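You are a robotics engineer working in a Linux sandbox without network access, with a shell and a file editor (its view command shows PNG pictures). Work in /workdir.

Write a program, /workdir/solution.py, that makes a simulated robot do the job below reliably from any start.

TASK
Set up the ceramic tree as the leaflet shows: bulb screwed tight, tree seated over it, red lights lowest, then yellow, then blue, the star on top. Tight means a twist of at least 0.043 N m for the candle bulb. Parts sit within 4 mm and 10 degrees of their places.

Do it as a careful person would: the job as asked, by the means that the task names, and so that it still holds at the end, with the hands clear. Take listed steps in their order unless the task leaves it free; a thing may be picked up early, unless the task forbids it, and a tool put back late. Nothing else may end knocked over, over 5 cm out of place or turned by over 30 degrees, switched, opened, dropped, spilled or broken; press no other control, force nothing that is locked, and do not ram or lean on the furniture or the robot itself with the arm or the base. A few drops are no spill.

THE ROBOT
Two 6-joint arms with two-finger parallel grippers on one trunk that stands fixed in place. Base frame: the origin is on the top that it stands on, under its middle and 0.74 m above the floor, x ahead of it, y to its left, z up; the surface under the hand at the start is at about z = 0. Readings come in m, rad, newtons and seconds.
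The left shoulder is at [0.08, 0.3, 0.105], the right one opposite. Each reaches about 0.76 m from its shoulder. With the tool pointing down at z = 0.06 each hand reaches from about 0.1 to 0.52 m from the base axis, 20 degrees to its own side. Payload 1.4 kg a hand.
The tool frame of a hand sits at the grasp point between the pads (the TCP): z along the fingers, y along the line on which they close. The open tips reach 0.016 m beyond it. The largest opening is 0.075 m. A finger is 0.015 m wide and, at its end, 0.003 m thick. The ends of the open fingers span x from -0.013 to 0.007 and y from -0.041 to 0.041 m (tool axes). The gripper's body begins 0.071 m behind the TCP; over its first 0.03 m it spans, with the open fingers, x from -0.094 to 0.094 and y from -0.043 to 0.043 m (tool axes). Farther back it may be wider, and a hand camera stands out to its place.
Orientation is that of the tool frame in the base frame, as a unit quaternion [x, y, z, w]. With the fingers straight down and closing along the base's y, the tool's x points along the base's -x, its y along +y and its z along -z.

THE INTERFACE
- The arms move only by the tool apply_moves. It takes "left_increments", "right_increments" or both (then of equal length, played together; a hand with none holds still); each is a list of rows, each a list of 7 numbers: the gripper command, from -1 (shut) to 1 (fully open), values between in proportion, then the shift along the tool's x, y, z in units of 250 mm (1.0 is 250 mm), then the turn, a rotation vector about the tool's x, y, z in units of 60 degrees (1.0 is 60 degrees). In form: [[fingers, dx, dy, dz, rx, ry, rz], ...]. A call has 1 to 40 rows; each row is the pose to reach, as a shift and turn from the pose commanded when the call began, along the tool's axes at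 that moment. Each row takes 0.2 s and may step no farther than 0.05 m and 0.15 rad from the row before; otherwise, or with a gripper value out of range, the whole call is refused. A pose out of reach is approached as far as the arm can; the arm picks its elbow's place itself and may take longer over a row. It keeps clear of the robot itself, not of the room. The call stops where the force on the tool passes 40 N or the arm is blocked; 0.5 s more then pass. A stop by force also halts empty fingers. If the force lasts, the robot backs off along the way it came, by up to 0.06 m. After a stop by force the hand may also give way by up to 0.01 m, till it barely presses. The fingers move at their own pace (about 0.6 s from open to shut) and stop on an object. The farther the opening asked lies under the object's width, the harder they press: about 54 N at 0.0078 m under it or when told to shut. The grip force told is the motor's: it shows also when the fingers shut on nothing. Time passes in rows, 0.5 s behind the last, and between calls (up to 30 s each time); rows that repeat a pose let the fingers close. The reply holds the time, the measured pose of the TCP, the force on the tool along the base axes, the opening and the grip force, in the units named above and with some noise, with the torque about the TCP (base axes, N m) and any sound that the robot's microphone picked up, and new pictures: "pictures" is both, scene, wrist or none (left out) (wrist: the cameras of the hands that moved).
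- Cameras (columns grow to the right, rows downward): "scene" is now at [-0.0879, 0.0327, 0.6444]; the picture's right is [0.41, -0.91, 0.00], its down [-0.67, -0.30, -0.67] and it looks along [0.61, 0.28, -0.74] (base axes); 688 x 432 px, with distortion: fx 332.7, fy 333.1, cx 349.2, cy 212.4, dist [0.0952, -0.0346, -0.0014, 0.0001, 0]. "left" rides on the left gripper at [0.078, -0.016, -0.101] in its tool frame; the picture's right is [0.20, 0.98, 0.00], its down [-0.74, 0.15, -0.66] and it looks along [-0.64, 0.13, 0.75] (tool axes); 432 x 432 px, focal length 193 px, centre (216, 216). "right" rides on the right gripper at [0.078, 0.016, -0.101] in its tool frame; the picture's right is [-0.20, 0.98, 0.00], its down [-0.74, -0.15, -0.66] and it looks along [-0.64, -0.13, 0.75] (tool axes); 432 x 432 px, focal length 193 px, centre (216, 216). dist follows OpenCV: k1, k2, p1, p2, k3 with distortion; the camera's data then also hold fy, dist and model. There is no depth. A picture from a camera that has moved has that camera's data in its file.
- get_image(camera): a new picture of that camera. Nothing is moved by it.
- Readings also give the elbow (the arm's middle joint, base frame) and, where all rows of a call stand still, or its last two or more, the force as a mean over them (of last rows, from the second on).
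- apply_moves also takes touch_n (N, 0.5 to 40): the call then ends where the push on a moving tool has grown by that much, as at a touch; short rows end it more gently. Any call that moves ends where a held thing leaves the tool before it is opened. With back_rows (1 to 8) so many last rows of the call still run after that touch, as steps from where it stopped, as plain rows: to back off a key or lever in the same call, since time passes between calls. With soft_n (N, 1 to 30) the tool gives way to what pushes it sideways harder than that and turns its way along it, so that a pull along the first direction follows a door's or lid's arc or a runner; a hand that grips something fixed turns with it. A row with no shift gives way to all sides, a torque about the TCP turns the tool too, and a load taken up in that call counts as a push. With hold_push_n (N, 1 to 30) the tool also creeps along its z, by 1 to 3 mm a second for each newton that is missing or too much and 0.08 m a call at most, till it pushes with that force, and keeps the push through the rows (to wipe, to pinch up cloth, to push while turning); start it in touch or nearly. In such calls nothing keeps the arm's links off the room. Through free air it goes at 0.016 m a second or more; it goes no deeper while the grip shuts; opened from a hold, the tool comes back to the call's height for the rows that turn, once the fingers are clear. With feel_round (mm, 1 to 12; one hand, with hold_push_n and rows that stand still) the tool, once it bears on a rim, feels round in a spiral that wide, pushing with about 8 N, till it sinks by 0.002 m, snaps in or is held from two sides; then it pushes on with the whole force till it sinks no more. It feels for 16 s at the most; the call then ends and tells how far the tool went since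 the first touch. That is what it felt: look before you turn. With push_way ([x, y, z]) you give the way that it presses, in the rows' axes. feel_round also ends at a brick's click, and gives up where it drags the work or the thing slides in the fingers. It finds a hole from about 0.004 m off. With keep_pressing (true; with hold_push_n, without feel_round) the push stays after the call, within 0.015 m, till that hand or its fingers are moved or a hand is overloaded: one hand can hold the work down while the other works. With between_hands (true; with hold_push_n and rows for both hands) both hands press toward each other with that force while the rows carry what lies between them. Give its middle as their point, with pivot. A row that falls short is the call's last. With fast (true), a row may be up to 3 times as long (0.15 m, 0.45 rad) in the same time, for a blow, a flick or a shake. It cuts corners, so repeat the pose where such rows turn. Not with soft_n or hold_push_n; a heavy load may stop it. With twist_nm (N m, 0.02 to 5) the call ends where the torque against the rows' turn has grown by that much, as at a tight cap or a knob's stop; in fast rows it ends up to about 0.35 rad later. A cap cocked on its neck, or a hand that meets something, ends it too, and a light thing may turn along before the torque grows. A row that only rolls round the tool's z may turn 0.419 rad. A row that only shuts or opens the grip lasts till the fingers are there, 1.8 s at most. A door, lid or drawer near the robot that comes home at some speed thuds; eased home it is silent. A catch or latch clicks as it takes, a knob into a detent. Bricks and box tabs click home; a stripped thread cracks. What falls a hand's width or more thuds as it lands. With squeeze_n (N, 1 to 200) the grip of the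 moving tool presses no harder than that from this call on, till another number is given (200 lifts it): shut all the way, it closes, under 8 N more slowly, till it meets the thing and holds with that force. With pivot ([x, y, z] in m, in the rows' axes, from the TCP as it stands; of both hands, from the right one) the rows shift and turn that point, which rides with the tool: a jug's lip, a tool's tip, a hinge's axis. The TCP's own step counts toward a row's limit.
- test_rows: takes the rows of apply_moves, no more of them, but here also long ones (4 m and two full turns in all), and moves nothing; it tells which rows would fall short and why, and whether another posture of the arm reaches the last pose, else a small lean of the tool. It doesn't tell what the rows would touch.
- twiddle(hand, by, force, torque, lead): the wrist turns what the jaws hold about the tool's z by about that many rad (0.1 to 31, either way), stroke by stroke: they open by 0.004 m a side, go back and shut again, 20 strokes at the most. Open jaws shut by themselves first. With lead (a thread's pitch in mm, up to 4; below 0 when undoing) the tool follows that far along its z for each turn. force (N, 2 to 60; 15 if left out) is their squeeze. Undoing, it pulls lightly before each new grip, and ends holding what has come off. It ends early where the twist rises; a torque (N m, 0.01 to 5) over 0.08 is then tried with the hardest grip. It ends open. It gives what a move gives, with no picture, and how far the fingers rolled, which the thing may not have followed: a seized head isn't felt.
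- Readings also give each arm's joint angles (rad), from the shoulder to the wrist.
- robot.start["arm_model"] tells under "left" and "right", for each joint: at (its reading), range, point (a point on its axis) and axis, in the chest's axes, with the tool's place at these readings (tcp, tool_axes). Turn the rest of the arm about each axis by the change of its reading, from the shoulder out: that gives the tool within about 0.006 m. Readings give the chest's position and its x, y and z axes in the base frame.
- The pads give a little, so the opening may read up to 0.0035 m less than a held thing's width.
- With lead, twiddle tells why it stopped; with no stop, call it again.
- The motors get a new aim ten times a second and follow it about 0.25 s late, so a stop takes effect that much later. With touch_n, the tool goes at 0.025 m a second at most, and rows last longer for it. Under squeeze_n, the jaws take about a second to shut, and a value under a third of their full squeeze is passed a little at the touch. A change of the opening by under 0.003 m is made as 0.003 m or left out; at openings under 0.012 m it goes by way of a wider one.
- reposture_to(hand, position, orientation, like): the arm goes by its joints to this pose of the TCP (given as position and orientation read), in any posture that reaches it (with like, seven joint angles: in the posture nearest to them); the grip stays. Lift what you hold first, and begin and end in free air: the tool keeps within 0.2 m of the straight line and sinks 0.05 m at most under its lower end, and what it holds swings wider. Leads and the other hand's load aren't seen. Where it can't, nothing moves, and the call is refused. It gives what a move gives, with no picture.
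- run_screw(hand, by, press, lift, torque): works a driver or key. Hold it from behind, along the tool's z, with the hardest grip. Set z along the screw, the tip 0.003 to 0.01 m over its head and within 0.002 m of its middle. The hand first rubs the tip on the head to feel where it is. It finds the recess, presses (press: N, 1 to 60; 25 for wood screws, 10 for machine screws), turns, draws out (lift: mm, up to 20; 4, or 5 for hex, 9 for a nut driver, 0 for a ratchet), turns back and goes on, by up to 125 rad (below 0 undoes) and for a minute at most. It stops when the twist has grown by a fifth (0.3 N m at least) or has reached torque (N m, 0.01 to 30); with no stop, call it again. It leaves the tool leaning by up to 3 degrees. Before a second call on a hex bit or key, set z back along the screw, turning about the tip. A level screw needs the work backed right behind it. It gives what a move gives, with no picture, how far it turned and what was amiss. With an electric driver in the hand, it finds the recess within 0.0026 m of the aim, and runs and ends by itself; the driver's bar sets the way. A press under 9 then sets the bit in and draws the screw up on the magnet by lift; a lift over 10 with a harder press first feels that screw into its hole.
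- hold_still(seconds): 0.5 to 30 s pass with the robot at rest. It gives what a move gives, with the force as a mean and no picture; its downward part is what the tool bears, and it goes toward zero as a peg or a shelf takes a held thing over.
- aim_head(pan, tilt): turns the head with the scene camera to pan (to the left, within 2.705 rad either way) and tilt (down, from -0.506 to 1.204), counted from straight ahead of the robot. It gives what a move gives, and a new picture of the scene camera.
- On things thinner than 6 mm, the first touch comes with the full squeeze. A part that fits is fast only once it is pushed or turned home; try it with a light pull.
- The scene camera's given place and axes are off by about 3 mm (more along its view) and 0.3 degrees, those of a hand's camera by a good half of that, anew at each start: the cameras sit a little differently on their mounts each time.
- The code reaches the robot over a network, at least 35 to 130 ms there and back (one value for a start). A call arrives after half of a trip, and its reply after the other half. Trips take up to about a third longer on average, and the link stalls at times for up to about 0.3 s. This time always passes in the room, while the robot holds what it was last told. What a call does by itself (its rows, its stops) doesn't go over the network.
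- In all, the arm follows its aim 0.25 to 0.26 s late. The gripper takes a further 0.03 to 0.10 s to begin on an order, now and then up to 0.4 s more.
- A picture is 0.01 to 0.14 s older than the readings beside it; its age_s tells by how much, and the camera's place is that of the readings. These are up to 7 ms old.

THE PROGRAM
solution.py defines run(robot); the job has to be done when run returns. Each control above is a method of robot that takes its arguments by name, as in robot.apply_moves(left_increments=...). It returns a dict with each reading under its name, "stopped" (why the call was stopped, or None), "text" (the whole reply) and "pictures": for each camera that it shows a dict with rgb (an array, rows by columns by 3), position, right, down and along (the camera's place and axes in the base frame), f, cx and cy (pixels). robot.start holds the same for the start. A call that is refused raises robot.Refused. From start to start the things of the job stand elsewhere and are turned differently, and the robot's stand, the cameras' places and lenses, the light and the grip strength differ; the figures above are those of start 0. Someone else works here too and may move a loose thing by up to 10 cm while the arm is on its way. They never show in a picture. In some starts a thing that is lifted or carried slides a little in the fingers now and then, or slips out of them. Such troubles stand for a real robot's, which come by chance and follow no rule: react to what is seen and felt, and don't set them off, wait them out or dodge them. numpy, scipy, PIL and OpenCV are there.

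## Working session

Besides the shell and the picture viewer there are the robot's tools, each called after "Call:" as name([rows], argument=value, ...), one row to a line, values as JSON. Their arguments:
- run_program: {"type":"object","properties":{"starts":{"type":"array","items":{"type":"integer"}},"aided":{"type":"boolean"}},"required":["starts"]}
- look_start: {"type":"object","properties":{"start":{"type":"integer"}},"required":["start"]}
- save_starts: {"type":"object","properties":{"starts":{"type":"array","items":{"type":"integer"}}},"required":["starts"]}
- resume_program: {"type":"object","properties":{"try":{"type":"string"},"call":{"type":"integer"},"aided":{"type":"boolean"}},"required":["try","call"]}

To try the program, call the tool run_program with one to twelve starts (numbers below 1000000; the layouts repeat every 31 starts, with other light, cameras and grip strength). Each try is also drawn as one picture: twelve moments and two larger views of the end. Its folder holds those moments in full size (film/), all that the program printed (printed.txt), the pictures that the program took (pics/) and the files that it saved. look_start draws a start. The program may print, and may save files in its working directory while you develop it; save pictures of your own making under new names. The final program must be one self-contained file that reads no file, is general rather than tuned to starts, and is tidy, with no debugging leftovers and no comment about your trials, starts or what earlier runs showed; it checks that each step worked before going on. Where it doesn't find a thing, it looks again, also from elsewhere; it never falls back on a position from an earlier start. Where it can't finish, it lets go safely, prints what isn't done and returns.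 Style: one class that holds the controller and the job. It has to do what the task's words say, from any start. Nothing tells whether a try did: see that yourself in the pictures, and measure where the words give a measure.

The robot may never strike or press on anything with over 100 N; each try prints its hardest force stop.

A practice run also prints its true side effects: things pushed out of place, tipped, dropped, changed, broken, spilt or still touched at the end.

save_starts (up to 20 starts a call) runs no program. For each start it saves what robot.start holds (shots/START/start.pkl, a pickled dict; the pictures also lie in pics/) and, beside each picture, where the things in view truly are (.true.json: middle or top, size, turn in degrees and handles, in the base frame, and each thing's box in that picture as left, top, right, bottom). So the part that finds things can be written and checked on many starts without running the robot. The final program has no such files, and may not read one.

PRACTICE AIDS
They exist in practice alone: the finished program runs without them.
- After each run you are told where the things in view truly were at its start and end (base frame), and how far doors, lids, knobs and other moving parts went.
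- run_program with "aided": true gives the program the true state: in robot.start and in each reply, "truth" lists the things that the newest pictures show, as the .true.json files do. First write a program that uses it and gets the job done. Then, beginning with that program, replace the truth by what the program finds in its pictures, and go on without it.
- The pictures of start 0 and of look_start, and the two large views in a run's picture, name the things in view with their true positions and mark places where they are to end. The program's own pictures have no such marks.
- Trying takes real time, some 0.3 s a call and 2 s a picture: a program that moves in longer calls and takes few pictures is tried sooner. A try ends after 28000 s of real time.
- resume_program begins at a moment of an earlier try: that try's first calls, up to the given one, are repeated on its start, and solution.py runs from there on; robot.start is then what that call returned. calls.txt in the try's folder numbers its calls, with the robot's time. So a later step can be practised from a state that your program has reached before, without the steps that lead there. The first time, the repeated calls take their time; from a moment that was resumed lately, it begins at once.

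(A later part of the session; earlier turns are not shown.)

Call:
run_program(starts=[11,13,14,15,16,17,18,20], aided=true)

```text
start 11: the program ran to its end; ended at 816 s after 440 calls; force stops 0; side effects: ct light3 is still touched; picture: runs/020_start11/film.png
truly, at the start (base frame, m): tree foot middle [0.572, 0.062, 0.027], turned 175.0 degrees; glazed tree middle [0.757, 0.077, 0.094], turned -156.0 degrees; peg light middle [0.411, 0.112, 0.022], turned 176.0 degrees; peg light middle [0.368, 0.075, 0.022], turned 176.0 degrees; peg light middle [0.325, 0.038, 0.022], turned 176.0 degrees; peg light middle [0.291, 0.121, 0.022], turned 176.0 degrees; peg light middle [0.405, 0.032, 0.022], turned 176.0 degrees; peg light middle [0.371, 0.115, 0.022], turned 176.0 degrees; peg light middle [0.328, 0.078, 0.022], turned 176.0 degrees; peg light middle [0.285, 0.041, 0.022], turned 176.0 degrees; peg light middle [0.408, 0.072, 0.022], turned 176.0 degrees; peg light middle [0.365, 0.035, 0.022], turned 176.0 degrees; peg light middle [0.331, 0.118, 0.022], turned 176.0 degrees; peg light middle [0.288, 0.081, 0.022], turned 176.0 degrees; tree star middle [0.24, 0.05, 0.035], turned 176.0 degrees; candle bulb middle [0.246, 0.115, 0.029], turned 176.0 degrees
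truly, at the end (base frame, m): tree foot middle [0.521, 0.188, 0.027], turned 171.0 degrees; glazed tree middle [0.515, 0.208, 0.132], turned -55.0 degrees; peg light middle [0.368, 0.075, 0.022], turned 175.0 degrees; peg light middle [0.505, 0.127, 0.075], turned -51.0 degrees; peg light middle [0.266, 0.28, 0.188], turned -177.0 degrees; peg light middle [0.404, 0.032, 0.022], turned 175.0 degrees; peg light middle [0.371, 0.115, 0.022], turned 175.0 degrees; peg light middle [0.328, 0.078, 0.022], turned 175.0 degrees; peg light middle [0.285, 0.042, 0.022], turned 175.0 degrees; peg light middle [0.407, 0.072, 0.022], turned 175.0 degrees; peg light middle [0.364, 0.035, 0.022], turned 175.0 degrees; peg light middle [0.331, 0.118, 0.022], turned 175.0 degrees; peg light middle [0.288, 0.081, 0.022], turned 175.0 degrees; tree star middle [0.24, 0.05, 0.035], turned 175.0 degrees; tree leaflet middle [0.494, -0.224, 0.133], turned -161.0 degrees; peg light board middle [0.323, 0.078, 0.008], turned 175.0 degrees
358 SETBACK travel the tree has moved
395 SETBACK insert the tree is not seen where it should be
408 SETBACK insert the tree is not seen where it should be
421 SETBACK insert the tree is not seen where it should be
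434 SETBACK insert the tree is not seen where it should be
calls 440 pics 133 cpu 27

start 13: the program ran to its end; ended at 692 s after 356 calls; force stops 0; side effects: ct light0 is still touched; picture: runs/020_start13/film.png
truly, at the start (base frame, m): tree foot middle [0.57, 0.029, 0.027], turned -167.0 degrees; glazed tree middle [0.776, -0.023, 0.094], turned -178.0 degrees; peg light middle [0.379, 0.097, 0.022], turned -160.0 degrees; peg light middle [0.355, 0.046, 0.022], turned -160.0 degrees; peg light middle [0.331, -0.005, 0.022], turned -160.0 degrees; peg light middle [0.266, 0.056, 0.022], turned -160.0 degrees; peg light middle [0.407, 0.022, 0.022], turned -160.0 degrees; peg light middle [0.342, 0.083, 0.022], turned -160.0 degrees; peg light middle [0.318, 0.032, 0.022], turned -160.0 degrees; peg light middle [0.294, -0.019, 0.022], turned -160.0 degrees; peg light middle [0.393, 0.06, 0.022], turned -160.0 degrees; peg light middle [0.369, 0.008, 0.022], turned -160.0 degrees; peg light middle [0.304, 0.07, 0.022], turned -160.0 degrees; peg light middle [0.28, 0.018, 0.022], turned -160.0 degrees; tree star middle [0.25, -0.03, 0.035], turned -160.0 degrees; candle bulb middle [0.228, 0.031, 0.029], turned -160.0 degrees
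truly, at the end (base frame, m): tree foot middle [0.5, 0.147, 0.027], turned 176.0 degrees; glazed tree middle [0.5, 0.147, 0.122], turned 176.0 degrees; peg light middle [0.266, 0.279, 0.191], turned -166.0 degrees; peg light middle [0.355, 0.046, 0.022], turned -160.0 degrees; peg light middle [0.45, 0.204, 0.056], turned 160.0 degrees; peg light middle [0.266, 0.056, 0.022], turned -160.0 degrees; peg light middle [0.341, 0.084, 0.022], turned -160.0 degrees; peg light middle [0.317, 0.032, 0.022], turned -160.0 degrees; peg light middle [0.294, -0.019, 0.022], turned -160.0 degrees; peg light middle [0.393, 0.06, 0.022], turned -160.0 degrees; peg light middle [0.369, 0.008, 0.022], turned -159.0 degrees; peg light middle [0.304, 0.07, 0.022], turned -160.0 degrees; peg light middle [0.28, 0.019, 0.022], turned -160.0 degrees; tree star middle [0.25, -0.03, 0.035], turned -160.0 degrees; tree leaflet middle [0.413, -0.152, 0.155], turned -114.0 degrees; peg light board middle [0.313, 0.031, 0.008], turned -160.0 degrees
298 SETBACK insert the tree is not seen where it should be
311 SETBACK insert the tree is not seen where it should be
324 SETBACK insert the tree is not seen where it should be
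337 SETBACK insert the tree is not seen where it should be
350 SETBACK insert the tree is not seen where it should be
calls 356 pics 113 cpu 23

start 14: the program ran to its end; ended at 1458 s after 812 calls; force stops 0; side effects: none; picture: runs/020_start14/film.png
truly, at the start (base frame, m): tree foot middle [0.572, 0.062, 0.027], turned -168.0 degrees; glazed tree middle [0.757, -0.033, 0.094], turned 173.0 degrees; peg light middle [0.443, 0.041, 0.022], turned 174.0 degrees; peg light middle [0.399, 0.006, 0.022], turned 174.0 degrees; peg light middle [0.355, -0.029, 0.022], turned 174.0 degrees; peg light middle [0.324, 0.055, 0.022], turned 174.0 degrees; peg light middle [0.435, -0.038, 0.022], turned 174.0 degrees; peg light middle [0.404, 0.046, 0.022], turned 174.0 degrees; peg light middle [0.359, 0.011, 0.022], turned 174.0 degrees; peg light middle [0.315, -0.025, 0.022], turned 174.0 degrees; peg light middle [0.439, 0.002, 0.022], turned 174.0 degrees; peg light middle [0.395, -0.034, 0.022], turned 174.0 degrees; peg light middle [0.364, 0.05, 0.022], turned 174.0 degrees; peg light middle [0.32, 0.015, 0.022], turned 174.0 degrees; tree star middle [0.271, -0.015, 0.035], turned 174.0 degrees; candle bulb middle [0.278, 0.05, 0.029], turned 174.0 degrees
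truly, at the end (base frame, m): tree foot middle [0.505, 0.133, 0.027], turned -55.0 degrees; glazed tree middle [0.505, 0.133, 0.122], turned -53.0 degrees; peg light middle [0.495, 0.058, 0.056], turned -58.0 degrees; peg light middle [0.431, 0.143, 0.056], turned -147.0 degrees; peg light middle [0.516, 0.207, 0.056], turned 117.0 degrees; peg light middle [0.469, 0.18, 0.101], turned 162.0 degrees; peg light middle [0.553, 0.169, 0.101], turned 140.0 degrees; peg light middle [0.457, 0.096, 0.101], turned 139.0 degrees; peg light middle [0.55, 0.126, 0.144], turned -59.0 degrees; peg light middle [0.461, 0.139, 0.144], turned -144.0 degrees; peg light middle [0.511, 0.177, 0.144], turned -162.0 degrees; peg light middle [0.499, 0.088, 0.144], turned -54.0 degrees; tree star middle [0.505, 0.132, 0.234], turned 127.0 degrees; tree leaflet middle [0.579, -0.275, 0.133], turned -172.0 degrees; peg light board middle [0.354, 0.012, 0.008], turned 174.0 degrees

calls 812 pics 234 cpu 44

start 15: the program ran to its end; ended at 1352 s after 740 calls; force stops 0; side effects: none; picture: runs/020_start15/film.png
truly, at the start (base frame, m): tree foot middle [0.57, -0.007, 0.027], turned -164.0 degrees; glazed tree middle [0.766, 0.081, 0.094], turned 179.0 degrees; peg light middle [0.403, 0.092, 0.022], turned -162.0 degrees; peg light middle [0.377, 0.041, 0.022], turned -162.0 degrees; peg light middle [0.351, -0.009, 0.022], turned -162.0 degrees; peg light middle [0.288, 0.055, 0.022], turned -162.0 degrees; peg light middle [0.427, 0.015, 0.022], turned -162.0 degrees; peg light middle [0.365, 0.079, 0.022], turned -162.0 degrees; peg light middle [0.339, 0.029, 0.022], turned -162.0 degrees; peg light middle [0.313, -0.021, 0.022], turned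 -162.0 degrees; peg light middle [0.415, 0.053, 0.022], turned -162.0 degrees; peg light middle [0.389, 0.003, 0.022], turned -162.0 degrees; peg light middle [0.326, 0.067, 0.022], turned -162.0 degrees; peg light middle [0.3, 0.017, 0.022], turned -162.0 degrees; tree star middle [0.268, -0.03, 0.035], turned -162.0 degrees; candle bulb middle [0.248, 0.032, 0.029], turned -162.0 degrees
truly, at the end (base frame, m): tree foot middle [0.504, 0.173, 0.027], turned -161.0 degrees; glazed tree middle [0.504, 0.173, 0.122], turned -158.0 degrees; peg light middle [0.435, 0.202, 0.056], turned -154.0 degrees; peg light middle [0.475, 0.103, 0.056], turned -57.0 degrees; peg light middle [0.574, 0.143, 0.056], turned 18.0 degrees; peg light middle [0.449, 0.15, 0.101], turned -97.0 degrees; peg light middle [0.527, 0.117, 0.101], turned -15.0 degrees; peg light middle [0.482, 0.229, 0.101], turned -101.0 degrees; peg light middle [0.546, 0.155, 0.144], turned -57.0 degrees; peg light middle [0.463, 0.191, 0.144], turned -60.0 degrees; peg light middle [0.522, 0.214, 0.144], turned -152.0 degrees; peg light middle [0.487, 0.131, 0.144], turned -44.0 degrees; tree star middle [0.505, 0.173, 0.234], turned -158.0 degrees; peg light board middle [0.332, 0.03, 0.008], turned -163.0 degrees; tree leaflet middle [0.659, -0.258, 0.133], turned 173.0 degrees

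calls 740 pics 224 cpu 40

start 16: the program ran to its end; ended at 660 s after 336 calls; force stops 0; side effects: ct light2 is still touched; picture: runs/020_start16/film.png
truly, at the start (base frame, m): tree foot middle [0.567, 0.047, 0.027], turned -168.0 degrees; glazed tree middle [0.75, 0.086, 0.094], turned 174.0 degrees; peg light middle [0.413, -0.013, 0.022], turned 168.0 degrees; peg light middle [0.366, -0.044, 0.022], turned 168.0 degrees; peg light middle [0.319, -0.075, 0.022], turned 168.0 degrees; peg light middle [0.296, 0.011, 0.022], turned 168.0 degrees; peg light middle [0.397, -0.091, 0.022], turned 168.0 degrees; peg light middle [0.374, -0.005, 0.022], turned 168.0 degrees; peg light middle [0.327, -0.036, 0.022], turned 168.0 degrees; peg light middle [0.28, -0.067, 0.022], turned 168.0 degrees; peg light middle [0.405, -0.052, 0.022], turned 168.0 degrees; peg light middle [0.358, -0.083, 0.022], turned 168.0 degrees; peg light middle [0.335, 0.003, 0.022], turned 168.0 degrees; peg light middle [0.288, -0.028, 0.022], turned 168.0 degrees; tree star middle [0.236, -0.054, 0.035], turned 168.0 degrees; candle bulb middle [0.249, 0.01, 0.029], turned 168.0 degrees
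truly, at the end (base frame, m): tree foot middle [0.496, 0.112, 0.027], turned 171.0 degrees; glazed tree middle [0.496, 0.112, 0.122], turned 172.0 degrees; peg light middle [0.451, 0.172, 0.056], turned 167.0 degrees; peg light middle [0.366, -0.044, 0.022], turned 168.0 degrees; peg light middle [0.266, 0.28, 0.185], turned -168.0 degrees; peg light middle [0.295, 0.011, 0.022], turned 168.0 degrees; peg light middle [0.397, -0.091, 0.022], turned 168.0 degrees; peg light middle [0.374, -0.005, 0.022], turned 168.0 degrees; peg light middle [0.327, -0.036, 0.022], turned 168.0 degrees; peg light middle [0.279, -0.067, 0.022], turned 168.0 degrees; peg light middle [0.405, -0.052, 0.022], turned 168.0 degrees; peg light middle [0.358, -0.083, 0.022], turned 168.0 degrees; peg light middle [0.335, 0.003, 0.022], turned 168.0 degrees; peg light middle [0.287, -0.028, 0.022], turned 168.0 degrees; tree star middle [0.236, -0.053, 0.035], turned 168.0 degrees; peg light board middle [0.322, -0.035, 0.008], turned 168.0 degrees
298 SETBACK insert the tree is not seen where it should be
306 SETBACK travel the tree has moved
314 SETBACK travel the tree has moved
322 SETBACK travel the tree has moved
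330 SETBACK travel the tree has moved
calls 336 pics 106 cpu 22

start 17: the program ran to its end; ended at 1344 s after 736 calls; force stops 0; side effects: none; picture: runs/020_start17/film.png
truly, at the start (base frame, m): tree foot middle [0.568, -0.014, 0.027], turned -172.0 degrees; glazed tree middle [0.766, 0.03, 0.094], turned -163.0 degrees; peg light middle [0.422, -0.002, 0.022], turned 153.0 degrees; peg light middle [0.368, -0.02, 0.022], turned 153.0 degrees; peg light middle [0.314, -0.037, 0.022], turned 153.0 degrees; peg light middle [0.315, 0.052, 0.022], turned 153.0 degrees; peg light middle [0.386, -0.074, 0.022], turned 153.0 degrees; peg light middle [0.386, 0.016, 0.022], turned 153.0 degrees; peg light middle [0.333, -0.002, 0.022], turned 153.0 degrees; peg light middle [0.279, -0.019, 0.022], turned 153.0 degrees; peg light middle [0.404, -0.038, 0.022], turned 153.0 degrees; peg light middle [0.35, -0.056, 0.022], turned 153.0 degrees; peg light middle [0.351, 0.034, 0.022], turned 153.0 degrees; peg light middle [0.297, 0.016, 0.022], turned 153.0 degrees; tree star middle [0.241, 0.006, 0.035], turned 153.0 degrees; candle bulb middle [0.27, 0.064, 0.029], turned 153.0 degrees
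truly, at the end (base frame, m): tree foot middle [0.492, 0.105, 0.027], turned -111.0 degrees; glazed tree middle [0.492, 0.105, 0.122], turned -114.0 degrees; peg light middle [0.422, 0.078, 0.056], turned -124.0 degrees; peg light middle [0.465, 0.175, 0.056], turned 138.0 degrees; peg light middle [0.52, 0.035, 0.056], turned -51.0 degrees; peg light middle [0.517, 0.16, 0.101], turned 100.0 degrees; peg light middle [0.468, 0.05, 0.101], turned -171.0 degrees; peg light middle [0.437, 0.129, 0.101], turned 82.0 degrees; peg light middle [0.534, 0.122, 0.144], turned 120.0 degrees; peg light middle [0.451, 0.089, 0.144], turned -136.0 degrees; peg light middle [0.508, 0.063, 0.144], turned -142.0 degrees; peg light middle [0.476, 0.147, 0.144], turned 132.0 degrees; tree star middle [0.492, 0.105, 0.234], turned 156.0 degrees; peg light board middle [0.327, 0.001, 0.008], turned 152.0 degrees; tree leaflet middle [0.647, -0.257, 0.133], turned -168.0 degrees

calls 736 pics 224 cpu 40

start 18: the program ran to its end; ended at 1439 s after 794 calls; force stops 0; side effects: none; picture: runs/020_start18/film.png
truly, at the start (base frame, m): tree foot middle [0.574, 0.042, 0.027], turned 179.0 degrees; glazed tree middle [0.754, 0.122, 0.094], turned 176.0 degrees; peg light middle [0.418, 0.213, 0.022], turned -167.0 degrees; peg light middle [0.388, 0.165, 0.022], turned -167.0 degrees; peg light middle [0.358, 0.117, 0.022], turned -167.0 degrees; peg light middle [0.301, 0.186, 0.022], turned -167.0 degrees; peg light middle [0.436, 0.135, 0.022], turned -167.0 degrees; peg light middle [0.379, 0.204, 0.022], turned -167.0 degrees; peg light middle [0.349, 0.156, 0.022], turned -167.0 degrees; peg light middle [0.319, 0.108, 0.022], turned -167.0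 degrees; peg light middle [0.427, 0.174, 0.022], turned -167.0 degrees; peg light middle [0.397, 0.126, 0.022], turned -167.0 degrees; peg light middle [0.34, 0.195, 0.022], turned -167.0 degrees; peg light middle [0.31, 0.147, 0.022], turned -167.0 degrees; tree star middle [0.274, 0.103, 0.035], turned -167.0 degrees; candle bulb middle [0.259, 0.166, 0.029], turned -167.0 degrees
truly, at the end (base frame, m): tree foot middle [0.419, -0.007, 0.027], turned -50.0 degrees; glazed tree middle [0.419, -0.007, 0.122], turned 42.0 degrees; peg light middle [0.422, 0.068, 0.056], turned 105.0 degrees; peg light middle [0.415, -0.083, 0.056], turned -52.0 degrees; peg light middle [0.344, -0.004, 0.056], turned -135.0 degrees; peg light middle [0.375, -0.048, 0.101], turned -97.0 degrees; peg light middle [0.378, 0.037, 0.101], turned -118.0 degrees; peg light middle [0.464, 0.033, 0.101], turned 164.0 degrees; peg light middle [0.459, -0.052, 0.101], turned -122.0 degrees; peg light middle [0.417, -0.053, 0.144], turned -143.0 degrees; peg light middle [0.374, -0.005, 0.144], turned -143.0 degrees; peg light middle [0.464, -0.01, 0.144], turned 127.0 degrees; peg light middle [0.421, 0.038, 0.144], turned 134.0 degrees; tree star middle [0.273, 0.103, 0.035], turned -168.0 degrees; peg light board middle [0.343, 0.156, 0.008], turned -167.0 degrees; tree leaflet middle [0.653, -0.234, 0.133], turned -164.0 degrees
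6 SETBACK close_in the foot is not seen where it should be
337 SETBACK turn_tree the tree is not seen where it should be
359 SETBACK travel the tree has moved
372 SETBACK insert the tree is not seen where it should be
786 SETBACK pick the board is not seen where it should be
calls 794 pics 241 cpu 48

start 20: the program ran to its end; ended at 1237 s after 716 calls; force stops 0; side effects: ct light10 is still touched; picture: runs/020_start20/film.png
truly, at the start (base frame, m): tree foot middle [0.569, -0.007, 0.027], turned 170.0 degrees; glazed tree middle [0.753, 0.098, 0.094], turned -179.0 degrees; peg light middle [0.427, 0.149, 0.022], turned -179.0 degrees; peg light middle [0.387, 0.109, 0.022], turned -179.0 degrees; peg light middle [0.348, 0.069, 0.022], turned -179.0 degrees; peg light middle [0.307, 0.148, 0.022], turned -179.0 degrees; peg light middle [0.428, 0.069, 0.022], turned -179.0 degrees; peg light middle [0.387, 0.149, 0.022], turned -179.0 degrees; peg light middle [0.347, 0.109, 0.022], turned -179.0 degrees; peg light middle [0.308, 0.068, 0.022], turned -179.0 degrees; peg light middle [0.427, 0.109, 0.022], turned -179.0 degrees; peg light middle [0.388, 0.069, 0.022], turned -179.0 degrees; peg light middle [0.347, 0.149, 0.022], turned -179.0 degrees; peg light middle [0.307, 0.108, 0.022], turned -179.0 degrees; tree star middle [0.263, 0.073, 0.035], turned -179.0 degrees; candle bulb middle [0.262, 0.138, 0.029], turned -179.0 degrees
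truly, at the end (base frame, m): tree foot middle [0.374, -0.036, 0.027], turned -43.0 degrees; glazed tree middle [0.374, -0.036, 0.122], turned -41.0 degrees; peg light middle [0.299, -0.041, 0.056], turned -139.0 degrees; peg light middle [0.369, 0.039, 0.056], turned 178.0 degrees; peg light middle [0.379, -0.111, 0.056], turned -44.0 degrees; peg light middle [0.335, -0.081, 0.101], turned -90.0 degrees; peg light middle [0.42, -0.075, 0.101], turned -97.0 degrees; peg light middle [0.414, 0.009, 0.101], turned 164.0 degrees; peg light middle [0.329, 0.003, 0.101], turned 143.0 degrees; peg light middle [0.371, 0.009, 0.144], turned 124.0 degrees; peg light middle [0.419, -0.033, 0.144], turned 124.0 degrees; peg light middle [0.263, 0.28, 0.187], turned 176.0 degrees; peg light middle [0.329, -0.039, 0.144], turned -138.0 degrees; tree star middle [0.261, 0.074, 0.035], turned -180.0 degrees; peg light board middle [0.341, 0.109, 0.008], turned -180.0 degrees; tree leaflet middle [0.753, -0.269, 0.133], turned 156.0 degrees
435 SETBACK insert the yellow light 1 is not seen where it should be
695 SETBACK travel a pose is out of reach
700 SETBACK travel a pose is out of reach
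705 SETBACK travel a pose is out of reach
710 SETBACK travel a pose is out of reach
calls 716 pics 224 cpu 42
```

```bash
cd /workdir; ls; ls dev src; wc -l src/*; cat build.py
```

```text
build.py
dev
ed.py
my
pics
runs
shots
solution.py
src
start0
dev:
all.py
base.py
cal1.py
cal2.py
cal3.py
ex1.py
ex2.py
ex2r.py
ex3r.py
ex4.py
ex4r.py
ex5r.py
ex6r.py
ex7r.py
ex8r.py
ex9r.py
f1.py
f2.py
f3.py
fn.sh
ins.py
kin.py
lm.py
mock.py
mont.py
mv.py
ov.py
refit.py
scr.py
sect.py
shape.py
st.py
tt.py
wrap.py

src:
a_geom.py
b_mesh.py
c_shapes.py
d_vision.py
e_belief.py
f_motion.py
g_job.py
  207 src/a_geom.py
   59 src/b_mesh.py
  152 src/c_shapes.py
  250 src/d_vision.py
  252 src/e_belief.py
  218 src/f_motion.py
  375 src/g_job.py
 1513 total
#!/usr/bin/env python3
# build.py final | build.py dev [script] [run call]
import sys,glob,pickle,zlib,base64
parts=[open(f).read() for f in sorted(glob.glob('/workdir/src/*.py'))]
src=''
for p in parts:
    p=p.strip('\n')
    src+=('' if not src else '\n\n' if p.startswith('    ') else '\n\n\n')+p
src+='\n'
open('/workdir/my/final.py','w').write(src)
if sys.argv[1]=='dev':
    script=sys.argv[2] if len(sys.argv)>2 else 's.work()'
    state,first='',0
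    if len(sys.argv)>3:
        first=int(sys.argv[4]); state=base64.b64encode(zlib.compress(pickle.load(open(f'/workdir/runs/{sys.argv[3]}/log.pkl','rb'))['snaps'][first])).decode()
    src+=open('/workdir/dev/wrap.py').read()+f'SCRIPT={script!r}\nFIRST={first}\nSTATE={state!r}\n'
if sys.argv[1]!='lib': open('/workdir/solution.py','w').write(src)
```

```bash
cd /workdir; cat src/g_job.py
```

```text
    # ------------------------------------------------------------ the steps

    def room(self, points, name):
        """How far the foot or the tree would stay from all else, standing at these points."""
        pillars = self.pillars([name, *self.riders(name)])
        gaps = np.linalg.norm(points[..., None, :2] - pillars[:, :2], axis=-1) - pillars[:, 3]
        radius = 0.068 if name == 'foot' else 0.08
        return np.minimum(gaps.min(-1), TABLE_LEFT + 0.02 - points[..., 1]) - radius

    def fetch_foot(self):
        """Slides the foot by its socket to where the hand can work all round it."""
        start = self.spot('foot')
        spots = start + np.mgrid[-20:6, -10:31, :1].reshape(3, -1).T * 0.01
        spots = spots[self.room(spots, 'foot') > 0.02]
        costs = [abs(reach_of(p) - 0.47) + 0.1 * level_distance(p, start) for p in spots]
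        least = min(self.room(start, 'foot') - 2 * MM, 0.008)
        routes = ([(start + goal) / 2 + bend * np.cross(unit(goal - start + 1e-9), UP), goal]
                  for goal in spots[np.argsort(costs)] for bend in (0, 0.02, -0.02, 0.04, 0.06))
        route = next((route for route in routes if self.room(
            np.linspace([start, route[0]], route, 10), 'foot').min() > least), None)
        if route and reach_of(route[-1]) < reach_of(start) - 0.015:
            rating, grasp = self.choose(start + 0.058 * UP, (48, 42, 36, 30), 0.045, ['foot'])
            if rating < 0:
                raise RuntimeError('the hand cannot get at the foot')
            self.close_in('foot', grasp, 0.045)
            self.shut('foot')
            self.drag('foot', route)
        if reach_of(self.spot('foot')) > 0.56:
            raise RuntimeError('the foot is still too far away')

    def fetch_tree(self):
        """Slides the tree by one of its upper cups to where its neck is within reach."""
        for _ in range(4):
            start = self.spot('tree')
            if reach_of(start) < 0.695:
                return
            options = []
            balls, pillars = hand_balls(0.03), self.pillars(['tree'])
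            for cup, turn, pitch, slant in itertools.product(
                    CUPS[BLUE], (-20, -10, 0, 10, 20), (20, 14, 8, 2, -4), (0, -25, 25, -50)):
                out = self.place('tree')[:3, :3] @ unit(cup[:3, 3] * [1, 1, 0])
                azimuth = outward(start) + turn * DEG
                askew = abs(wrap(bearing(-out) - azimuth))
                short = (7 + 4 * askew) * MM * heading(azimuth)
                grasp = aim(start + 0.046 * out + 0.105 * UP - short, azimuth, pitch * DEG)
                if askew > 50 * DEG or self.rate(grasp, balls, pillars) < 0:
                    continue
                back = -heading(outward(start) + slant * DEG)
                for shift in np.arange(0.02, 0.2, 0.02)[:, None] * back:
                    rating = self.rate(shifted(grasp, shift), balls, pillars)
                    if rating < 3 or self.room(start + shift, 'tree') < 0.005:
                        break
                    options.append((max(reach_of(start + shift), 0.68) / MM + 20 * askew - pitch / 2
                                    + 0.2 * abs(turn + slant), grasp, start + shift))
                    if reach_of(start + shift) < 0.68:
                        break
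            if not options:
                break
            _, grasp, goal = min(options, key=lambda option: option[0])
            self.close_in('tree', grasp, 0.03)
            self.shut('cup')
            self.drag('tree', [goal])
        raise RuntimeError('the tree is still too far away')

    def pick(self, name, grasp, opening, squeeze):
        """Draws a part out of the board."""
        self.close_in('board', grasp, opening)
        self.shut(name, squeeze)
        self.loosen(name, self.in_grip(name, spread(0.2, 0.4, 0.2, 1.5, 0.5, 1.5)))
        self.see(self.look('board'), name)
        self.attach(name, 'tool')
        self.loosen(name, self.in_grip(name, spread(0.2, 0.2, 0.2, 1, 0.7, 1)))
        self.glide(shifted(self.place('tool'), 0.02 * UP), 0.003)
        self.glide(shifted(self.place('tool'), 0.04 * UP))
        self.check_grip(name)
        self.look('board', name)

    def holding(self, name, like, point):
        """The tool's pose, much like the given one, that holds a thing upright at a point."""
        T = upright(like @ self.local[name])
        return pose(T[:3, :3], point) @ inv(self.local[name])

    def insert(self, name, host, seat, like):
        """Lowers the held part into a hole of its host, until its tip is well inside.

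        It aims a little short, as the wrist gives way forward but hardly backward.
        """
        along = heading(bearing(like[:3, 2]))

        def mouth(nudge):
            return (self.place(host) @ seat)[:3, 3] + (CUP_DEPTH * UP + nudge * along) * MM

        def goal(height, nudge):
            return self.holding(name, like, mouth(nudge) + height * MM * UP)

        def sunk():
            return (mouth(0) - self.spot(name))[2] / MM

        def look():
            self.check_grip(name)
            self.loosen(name, self.in_grip(name, spread(0.1, 0.05, 0.1, 0.2, 0.3, 0.2)))
            self.look(host, name)

        def hover(height, nudge, tolerance):
            for _ in range(3):
                self.settle(goal(height, nudge), 0.7 * tolerance * MM)
                look()
                if level_distance(self.spot(name), mouth(nudge)) < tolerance * MM:
                    return

        self.travel(self.joints_for(goal(24, 0)), host)
        hover(14, -1, 3)
        for nudge in (-0.8, -2.3, 0.7, -3.8, 2.2, 4):
            hover(3, nudge, 0.8)
            self.free_bias = self.bias
            for depth, enough in ((5.5, 3), (10.5, 6)):
                self.glide(goal(-depth, nudge), 2 * MM, free=False)
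                if sunk() < enough:
                    self.press(-2 * UP)
                if sunk() < 3:
                    break
            look()
            if sunk() > 5.5 and level_distance(self.spot(name), mouth(0)) < 6 * MM:
                return
            self.glide(shifted(self.place('tool'), (sunk() + 6) * MM * UP), 3 * MM)
        raise RuntimeError(f'the {name} does not go in')

    def plan_screwing(self):
        """The pitch at which the hand swings farthest about the bulb, and that swing's ends."""
        point = self.spot('foot') + 0.076 * UP
        return max(((pitch, *self.span(point, pitch * DEG, 0.036, ['foot', 'bulb']))
                    for pitch in (58, 54, 50, 46)),
                   key=lambda plan: (plan[2] - plan[1]) / DEG + 3 * plan[0])

    def set_bulb(self):
        """Takes the bulb from the board and sets it into the socket."""
        pitch, _, high = self.plan_screwing()
        if self.parent['bulb'] == 'board':
            _, grasp = self.choose(self.spot('bulb') + 0.032 * UP, [pitch], 0.038, ['bulb'])
            self.pick('bulb', grasp, 0.038, 15)
        self.insert('bulb', 'foot', shifted(BULB_SEAT, 3.5 * MM * UP),
                    aim(UP, high - 15 * DEG, pitch * DEG))
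        self.assume('bulb', 'foot', shifted(BULB_SEAT, BULB_THREAD * UP), IN_HOLE)

    def screw_bulb(self):
        """Swings the hand round the bulb, stroke by stroke, until it is down and resists."""
        pitch, low, high = self.plan_screwing()

        def grasp(azimuth, push=0.0):
            return aim(self.spot('bulb') + (0.032 - push) * UP, azimuth, pitch * DEG)

        def down():
            return self.local['bulb'][2, 3] < BULB_SEAT[2, 3] + 1.2 * MM

        def tight():
            return down() and len(twists) > 2 and np.mean(twists[-3:]) > TIGHT_READING

        twists, squeeze = [], 15
        if self.opening:
            self.close_in('foot', grasp(high), 0.036, (0.035, 0))
        for _ in range(20):
            if self.opening:
                self.settle(grasp(high), MM)
                self.shut('bulb', squeeze)
            for azimuth in np.linspace(bearing(self.place('tool')[:3, 2]), low, 5)[1:]:
                self.glide(grasp(azimuth, 2 * MM), free=False)
                twists.append(self.reply['left_torque'][2])
                if tight():
                    break
            self.let_go(0.036)
            self.loosen('foot', spread(1, 1, 0, 0, 0, 2))
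            self.loosen('bulb', spread(0, 0, 1, 0, 0, 0))
            self.settle(grasp(high), 2 * MM)
            self.look('foot', 'bulb')
            if tight():
                return self.back_off(0.06)
            if down():
                squeeze = min(squeeze + 3, 27)
        raise RuntimeError('the bulb does not get tight')

    def seat_tree(self):
        """Lifts the tree by its neck and lowers it over the bulb, square with the foot."""
        self.fetch_tree()
        start, end = self.spot('tree'), self.spot('foot')
        turn = wrap(yaw_of(self.place('foot')) - yaw_of(self.place('tree')), 90 * DEG)
        balls, pillars = hand_balls(0.045), self.pillars(['tree'])
        options = []
        for pitch, side in itertools.product((20, 15, 10), range(-30, 31, 5)):
            azimuth = outward(start) + side * DEG
            poses = [aim(start + (end - start) * part + (0.174 + height) * UP,
                         azimuth + turn * part, pitch * DEG)
                     for part, height in ((0, 0), (0.3, 0.11), (1, 0.11))]
            rating = min(self.rate(T, balls, pillars, 0.02) for T in poses)
            options.append((rating + 0.2 * pitch - 0.05 * abs(side), poses[0]))
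        grasp = max(options, key=lambda option: option[0])[1]
        self.close_in('tree', grasp, 0.045)
        self.shut('tree')
        self.attach('tree', 'tool')
        self.load = TREE_WEIGHT * UP
        self.follow([self.q] * 8, free=False)

        def goal(part, height):
            tree, foot = self.place('tree'), self.place('foot')
            yaw = yaw_of(foot) - turn * (1 - part)
            yaw = yaw_of(tree) + wrap(yaw - yaw_of(tree), 90 * DEG)
            point = start + (foot[:3, 3] - start) * part + height * UP
            return pose(rz(yaw), point) @ inv(self.local['tree'])

        def look():
            self.check_grip('tree')
            self.loosen('tree', self.in_grip('tree', spread(0.5, 0.2, 0.5, 0.5, 2, 0.5)))
            self.look('tree')
            view = self.picture('scene')
            self.see(view, 'foot')
            self.see(view, 'tree')

        self.loosen('play', spread(2, 1, 2, 0.5, 0.5, 0.5))
        for part, height in ((0, 0.02), (0.1, 0.06), (0.3, 0.11), (0.65, 0.11), (1, 0.11),
                             (1, 0.105), (1, 0.07), (1, 0.05), (1, 0.045)):
            self.settle(goal(part, height), (1 if part == 1 else 4) * MM)
            look()
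        self.glide(goal(1, 0.022), 3 * MM, free=False)
        self.load = np.zeros(3)
        self.glide(goal(1, 0.022), 3 * MM, free=False)
        look()
        self.let_go(0.05)
        self.attach('tree', None)
        self.loosen('tree', spread(2, 2, 3, 1, 1, 2))
        self.loosen('foot', spread(2, 2, 0, 0, 0, 2))
        self.back_off()
        self.look('tree')
        self.travel(PARKED)
        view = self.picture('scene')
        self.see(view, 'foot')
        self.see(view, 'tree')
        self.attach('foot', 'tree')
        self.home = self.spot('tree')

    def turn_tree(self, angle):
        """Turns the tree, with its foot, on the table by one swing of the hand about its neck."""
        neck = self.spot('tree') + 0.176 * UP
        first, last = self.span(neck, 25 * DEG, 0.045, ['tree'])[::1 if angle > 0 else -1]
        self.close_in('tree', aim(neck, first, 25 * DEG), 0.045, (0.035, 0))
        self.shut('tree')
        start, neck = yaw_of(self.place('tree')), self.spot('tool')
        homeward = (self.home - self.spot('tree')).clip(-6 * MM, 6 * MM) * [1, 1, 0]
        for azimuth in np.linspace(first, last, 5)[1:]:
            neck = neck + homeward / 4
            self.glide(aim(neck, azimuth, 25 * DEG))
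            self.local['tree'] = self.local['tree'] @ pose(rz(0.15 * (last - first)))
            self.loosen('tree', spread(3, 3, 0.3, 0.5, 0.5, 6))
            self.look('tree')
            if abs(wrap(yaw_of(self.place('tree')) - start)) > abs(angle) - 8 * DEG:
                break
        self.let_go(0.045)
        self.back_off()
        self.stand('tree')

    def free_cups(self, colour):
        taken = [self.seats.get(name) for name in PARTS[colour]]
        return [i for i in range(4) if i not in taken]

    def plan_light(self, colour):
        """The light, grasp, cup and hand's pose there that leave the hand the most room."""
        plans = []
        waiting = [name for name in PARTS[colour] if self.parent[name] in ('board', 'tool')]
        for pitch in (54, 50, 46):
            places = [(*self.choose(apply(self.place('tree'), CUPS[colour][i][:3, 3]) + 0.029 * UP,
                                    [pitch], 0.018, short=0.002), i) for i in self.free_cups(colour)]
            picks = [(*self.choose(self.spot(name) + 0.028 * UP, [pitch], 0.024, [name], 0.002), name)
                     for name in waiting]
            (one, like, cup), (two, grasp, name) = (max(options, key=lambda option: option[0])
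                                                    for options in (places, picks))
            plans.append((min(one, two), name, grasp, cup, like))
        return max(plans, key=lambda plan: plan[0])

    def set_light(self, colour):
        for _ in range(6):
            rating, name, grasp, cup, like = self.plan_light(colour)
            if rating > 0:
                break
            tree = self.place('tree')
            angles = np.array([wrap(bearing(-tree[:3, :3] @ CUPS[colour][i][:3, 3])
                                    - outward(tree[:3, 3])) for i in self.free_cups(colour)])
            limit = (55 if colour == RED else 80) * DEG
            self.turn_tree(min((-side * ((side * angles % (2 * math.pi)).max() - limit)
                                for side in (-1, 1)), key=abs))
        else:
            raise RuntimeError('no empty cup comes within reach')
        if self.riders('tool'):
            name = self.riders('tool')[0]
        else:
            self.pick(name, grasp, 0.024, 45)
        self.insert(name, 'tree', CUPS[colour][cup], like)
        self.leave(name, CUPS[colour][cup], 0.018)
        self.seats[name] = cup

    def leave(self, name, seat, opening):
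        """Lets a part drop home in the tree, and sees that it has."""
        yaw = yaw_of(inv(self.place('tree')) @ self.place(name))
        self.let_go(opening)
        self.assume(name, 'tree', seat @ pose(rz(yaw)), spread(0.4, 0.4, 2, 2.5, 2.5, 4))
        self.back_off(0.035)
        self.look('tree', name)
        if self.local[name][2, 3] > seat[2, 3] + 3 * MM:
            raise RuntimeError(f'the {name} has not dropped home')

    def set_star(self):
        """Takes the star by its faces and sets it on top, in line with two yellow lights."""
        middle, top = self.spot('star') + 0.036 * UP, self.spot('tree') + 0.213 * UP
        face = wrap(yaw_of(self.place('star')) - outward(middle), math.pi) / DEG
        line = wrap(yaw_of(self.place('tree')) - outward(top), math.pi / 2) / DEG
        plans = []
        for pitch, askew in itertools.product((42, 38, 34, 30), range(-30, 31, 10)):
            one, grasp = self.choose(middle, [pitch], 0.04, ['star'], turns=[face + askew])
            two, like = self.choose(top, [pitch], 0.02, turns=[line])
            plans.append((min(one, two) - 0.1 * abs(askew), grasp, like))
        _, grasp, like = max(plans, key=lambda plan: plan[0])
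        if self.parent['star'] == 'board':
            self.pick('star', grasp, 0.04, 45)
        self.insert('star', 'tree', STAR_SEAT, like)
        self.leave('star', STAR_SEAT, 0.02)
        self.seats['star'] = 0

    def next_step(self):
        if 'bulb' not in self.done:
            return self.fit_bulb
        if self.parent['foot'] != 'tree':
            return self.seat_tree
        for colour in CUPS:
            if self.free_cups(colour):
                return lambda: self.set_light(colour)
        if 'star' not in self.seats:
            return self.set_star

    def fit_bulb(self):
        if self.parent['bulb'] == 'board':
            self.fetch_foot()
            self.fetch_tree()
        if self.parent['bulb'] != 'foot':
            self.set_bulb()
        self.screw_bulb()
        self.done.add('bulb')

    def recover(self):
        if self.riders('tool'):
            if self.reply['left_grip_width'] < 3 * MM or self.parent['tree'] == 'tool':
                self.picture('left')
                self.picture('scene')
                raise RuntimeError('lost')
        elif not self.opening:
            self.let_go(self.reply['left_grip_width'] + 0.012)
        self.bias = np.zeros(6)
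        self.back_off()
        self.seek(self.picture('scene'), 'tree')
        self.survey()

    def work(self):
        self.find_camera()
        self.survey()
        self.finish()

    def finish(self):
        setbacks = 0
        while setbacks < 5 and (step := self.next_step()):
            try:
                step()
            except RuntimeError:
                setbacks += 1
                self.recover()
        self.travel(PARKED)


def run(robot):
    TreeJob(robot).work()
```

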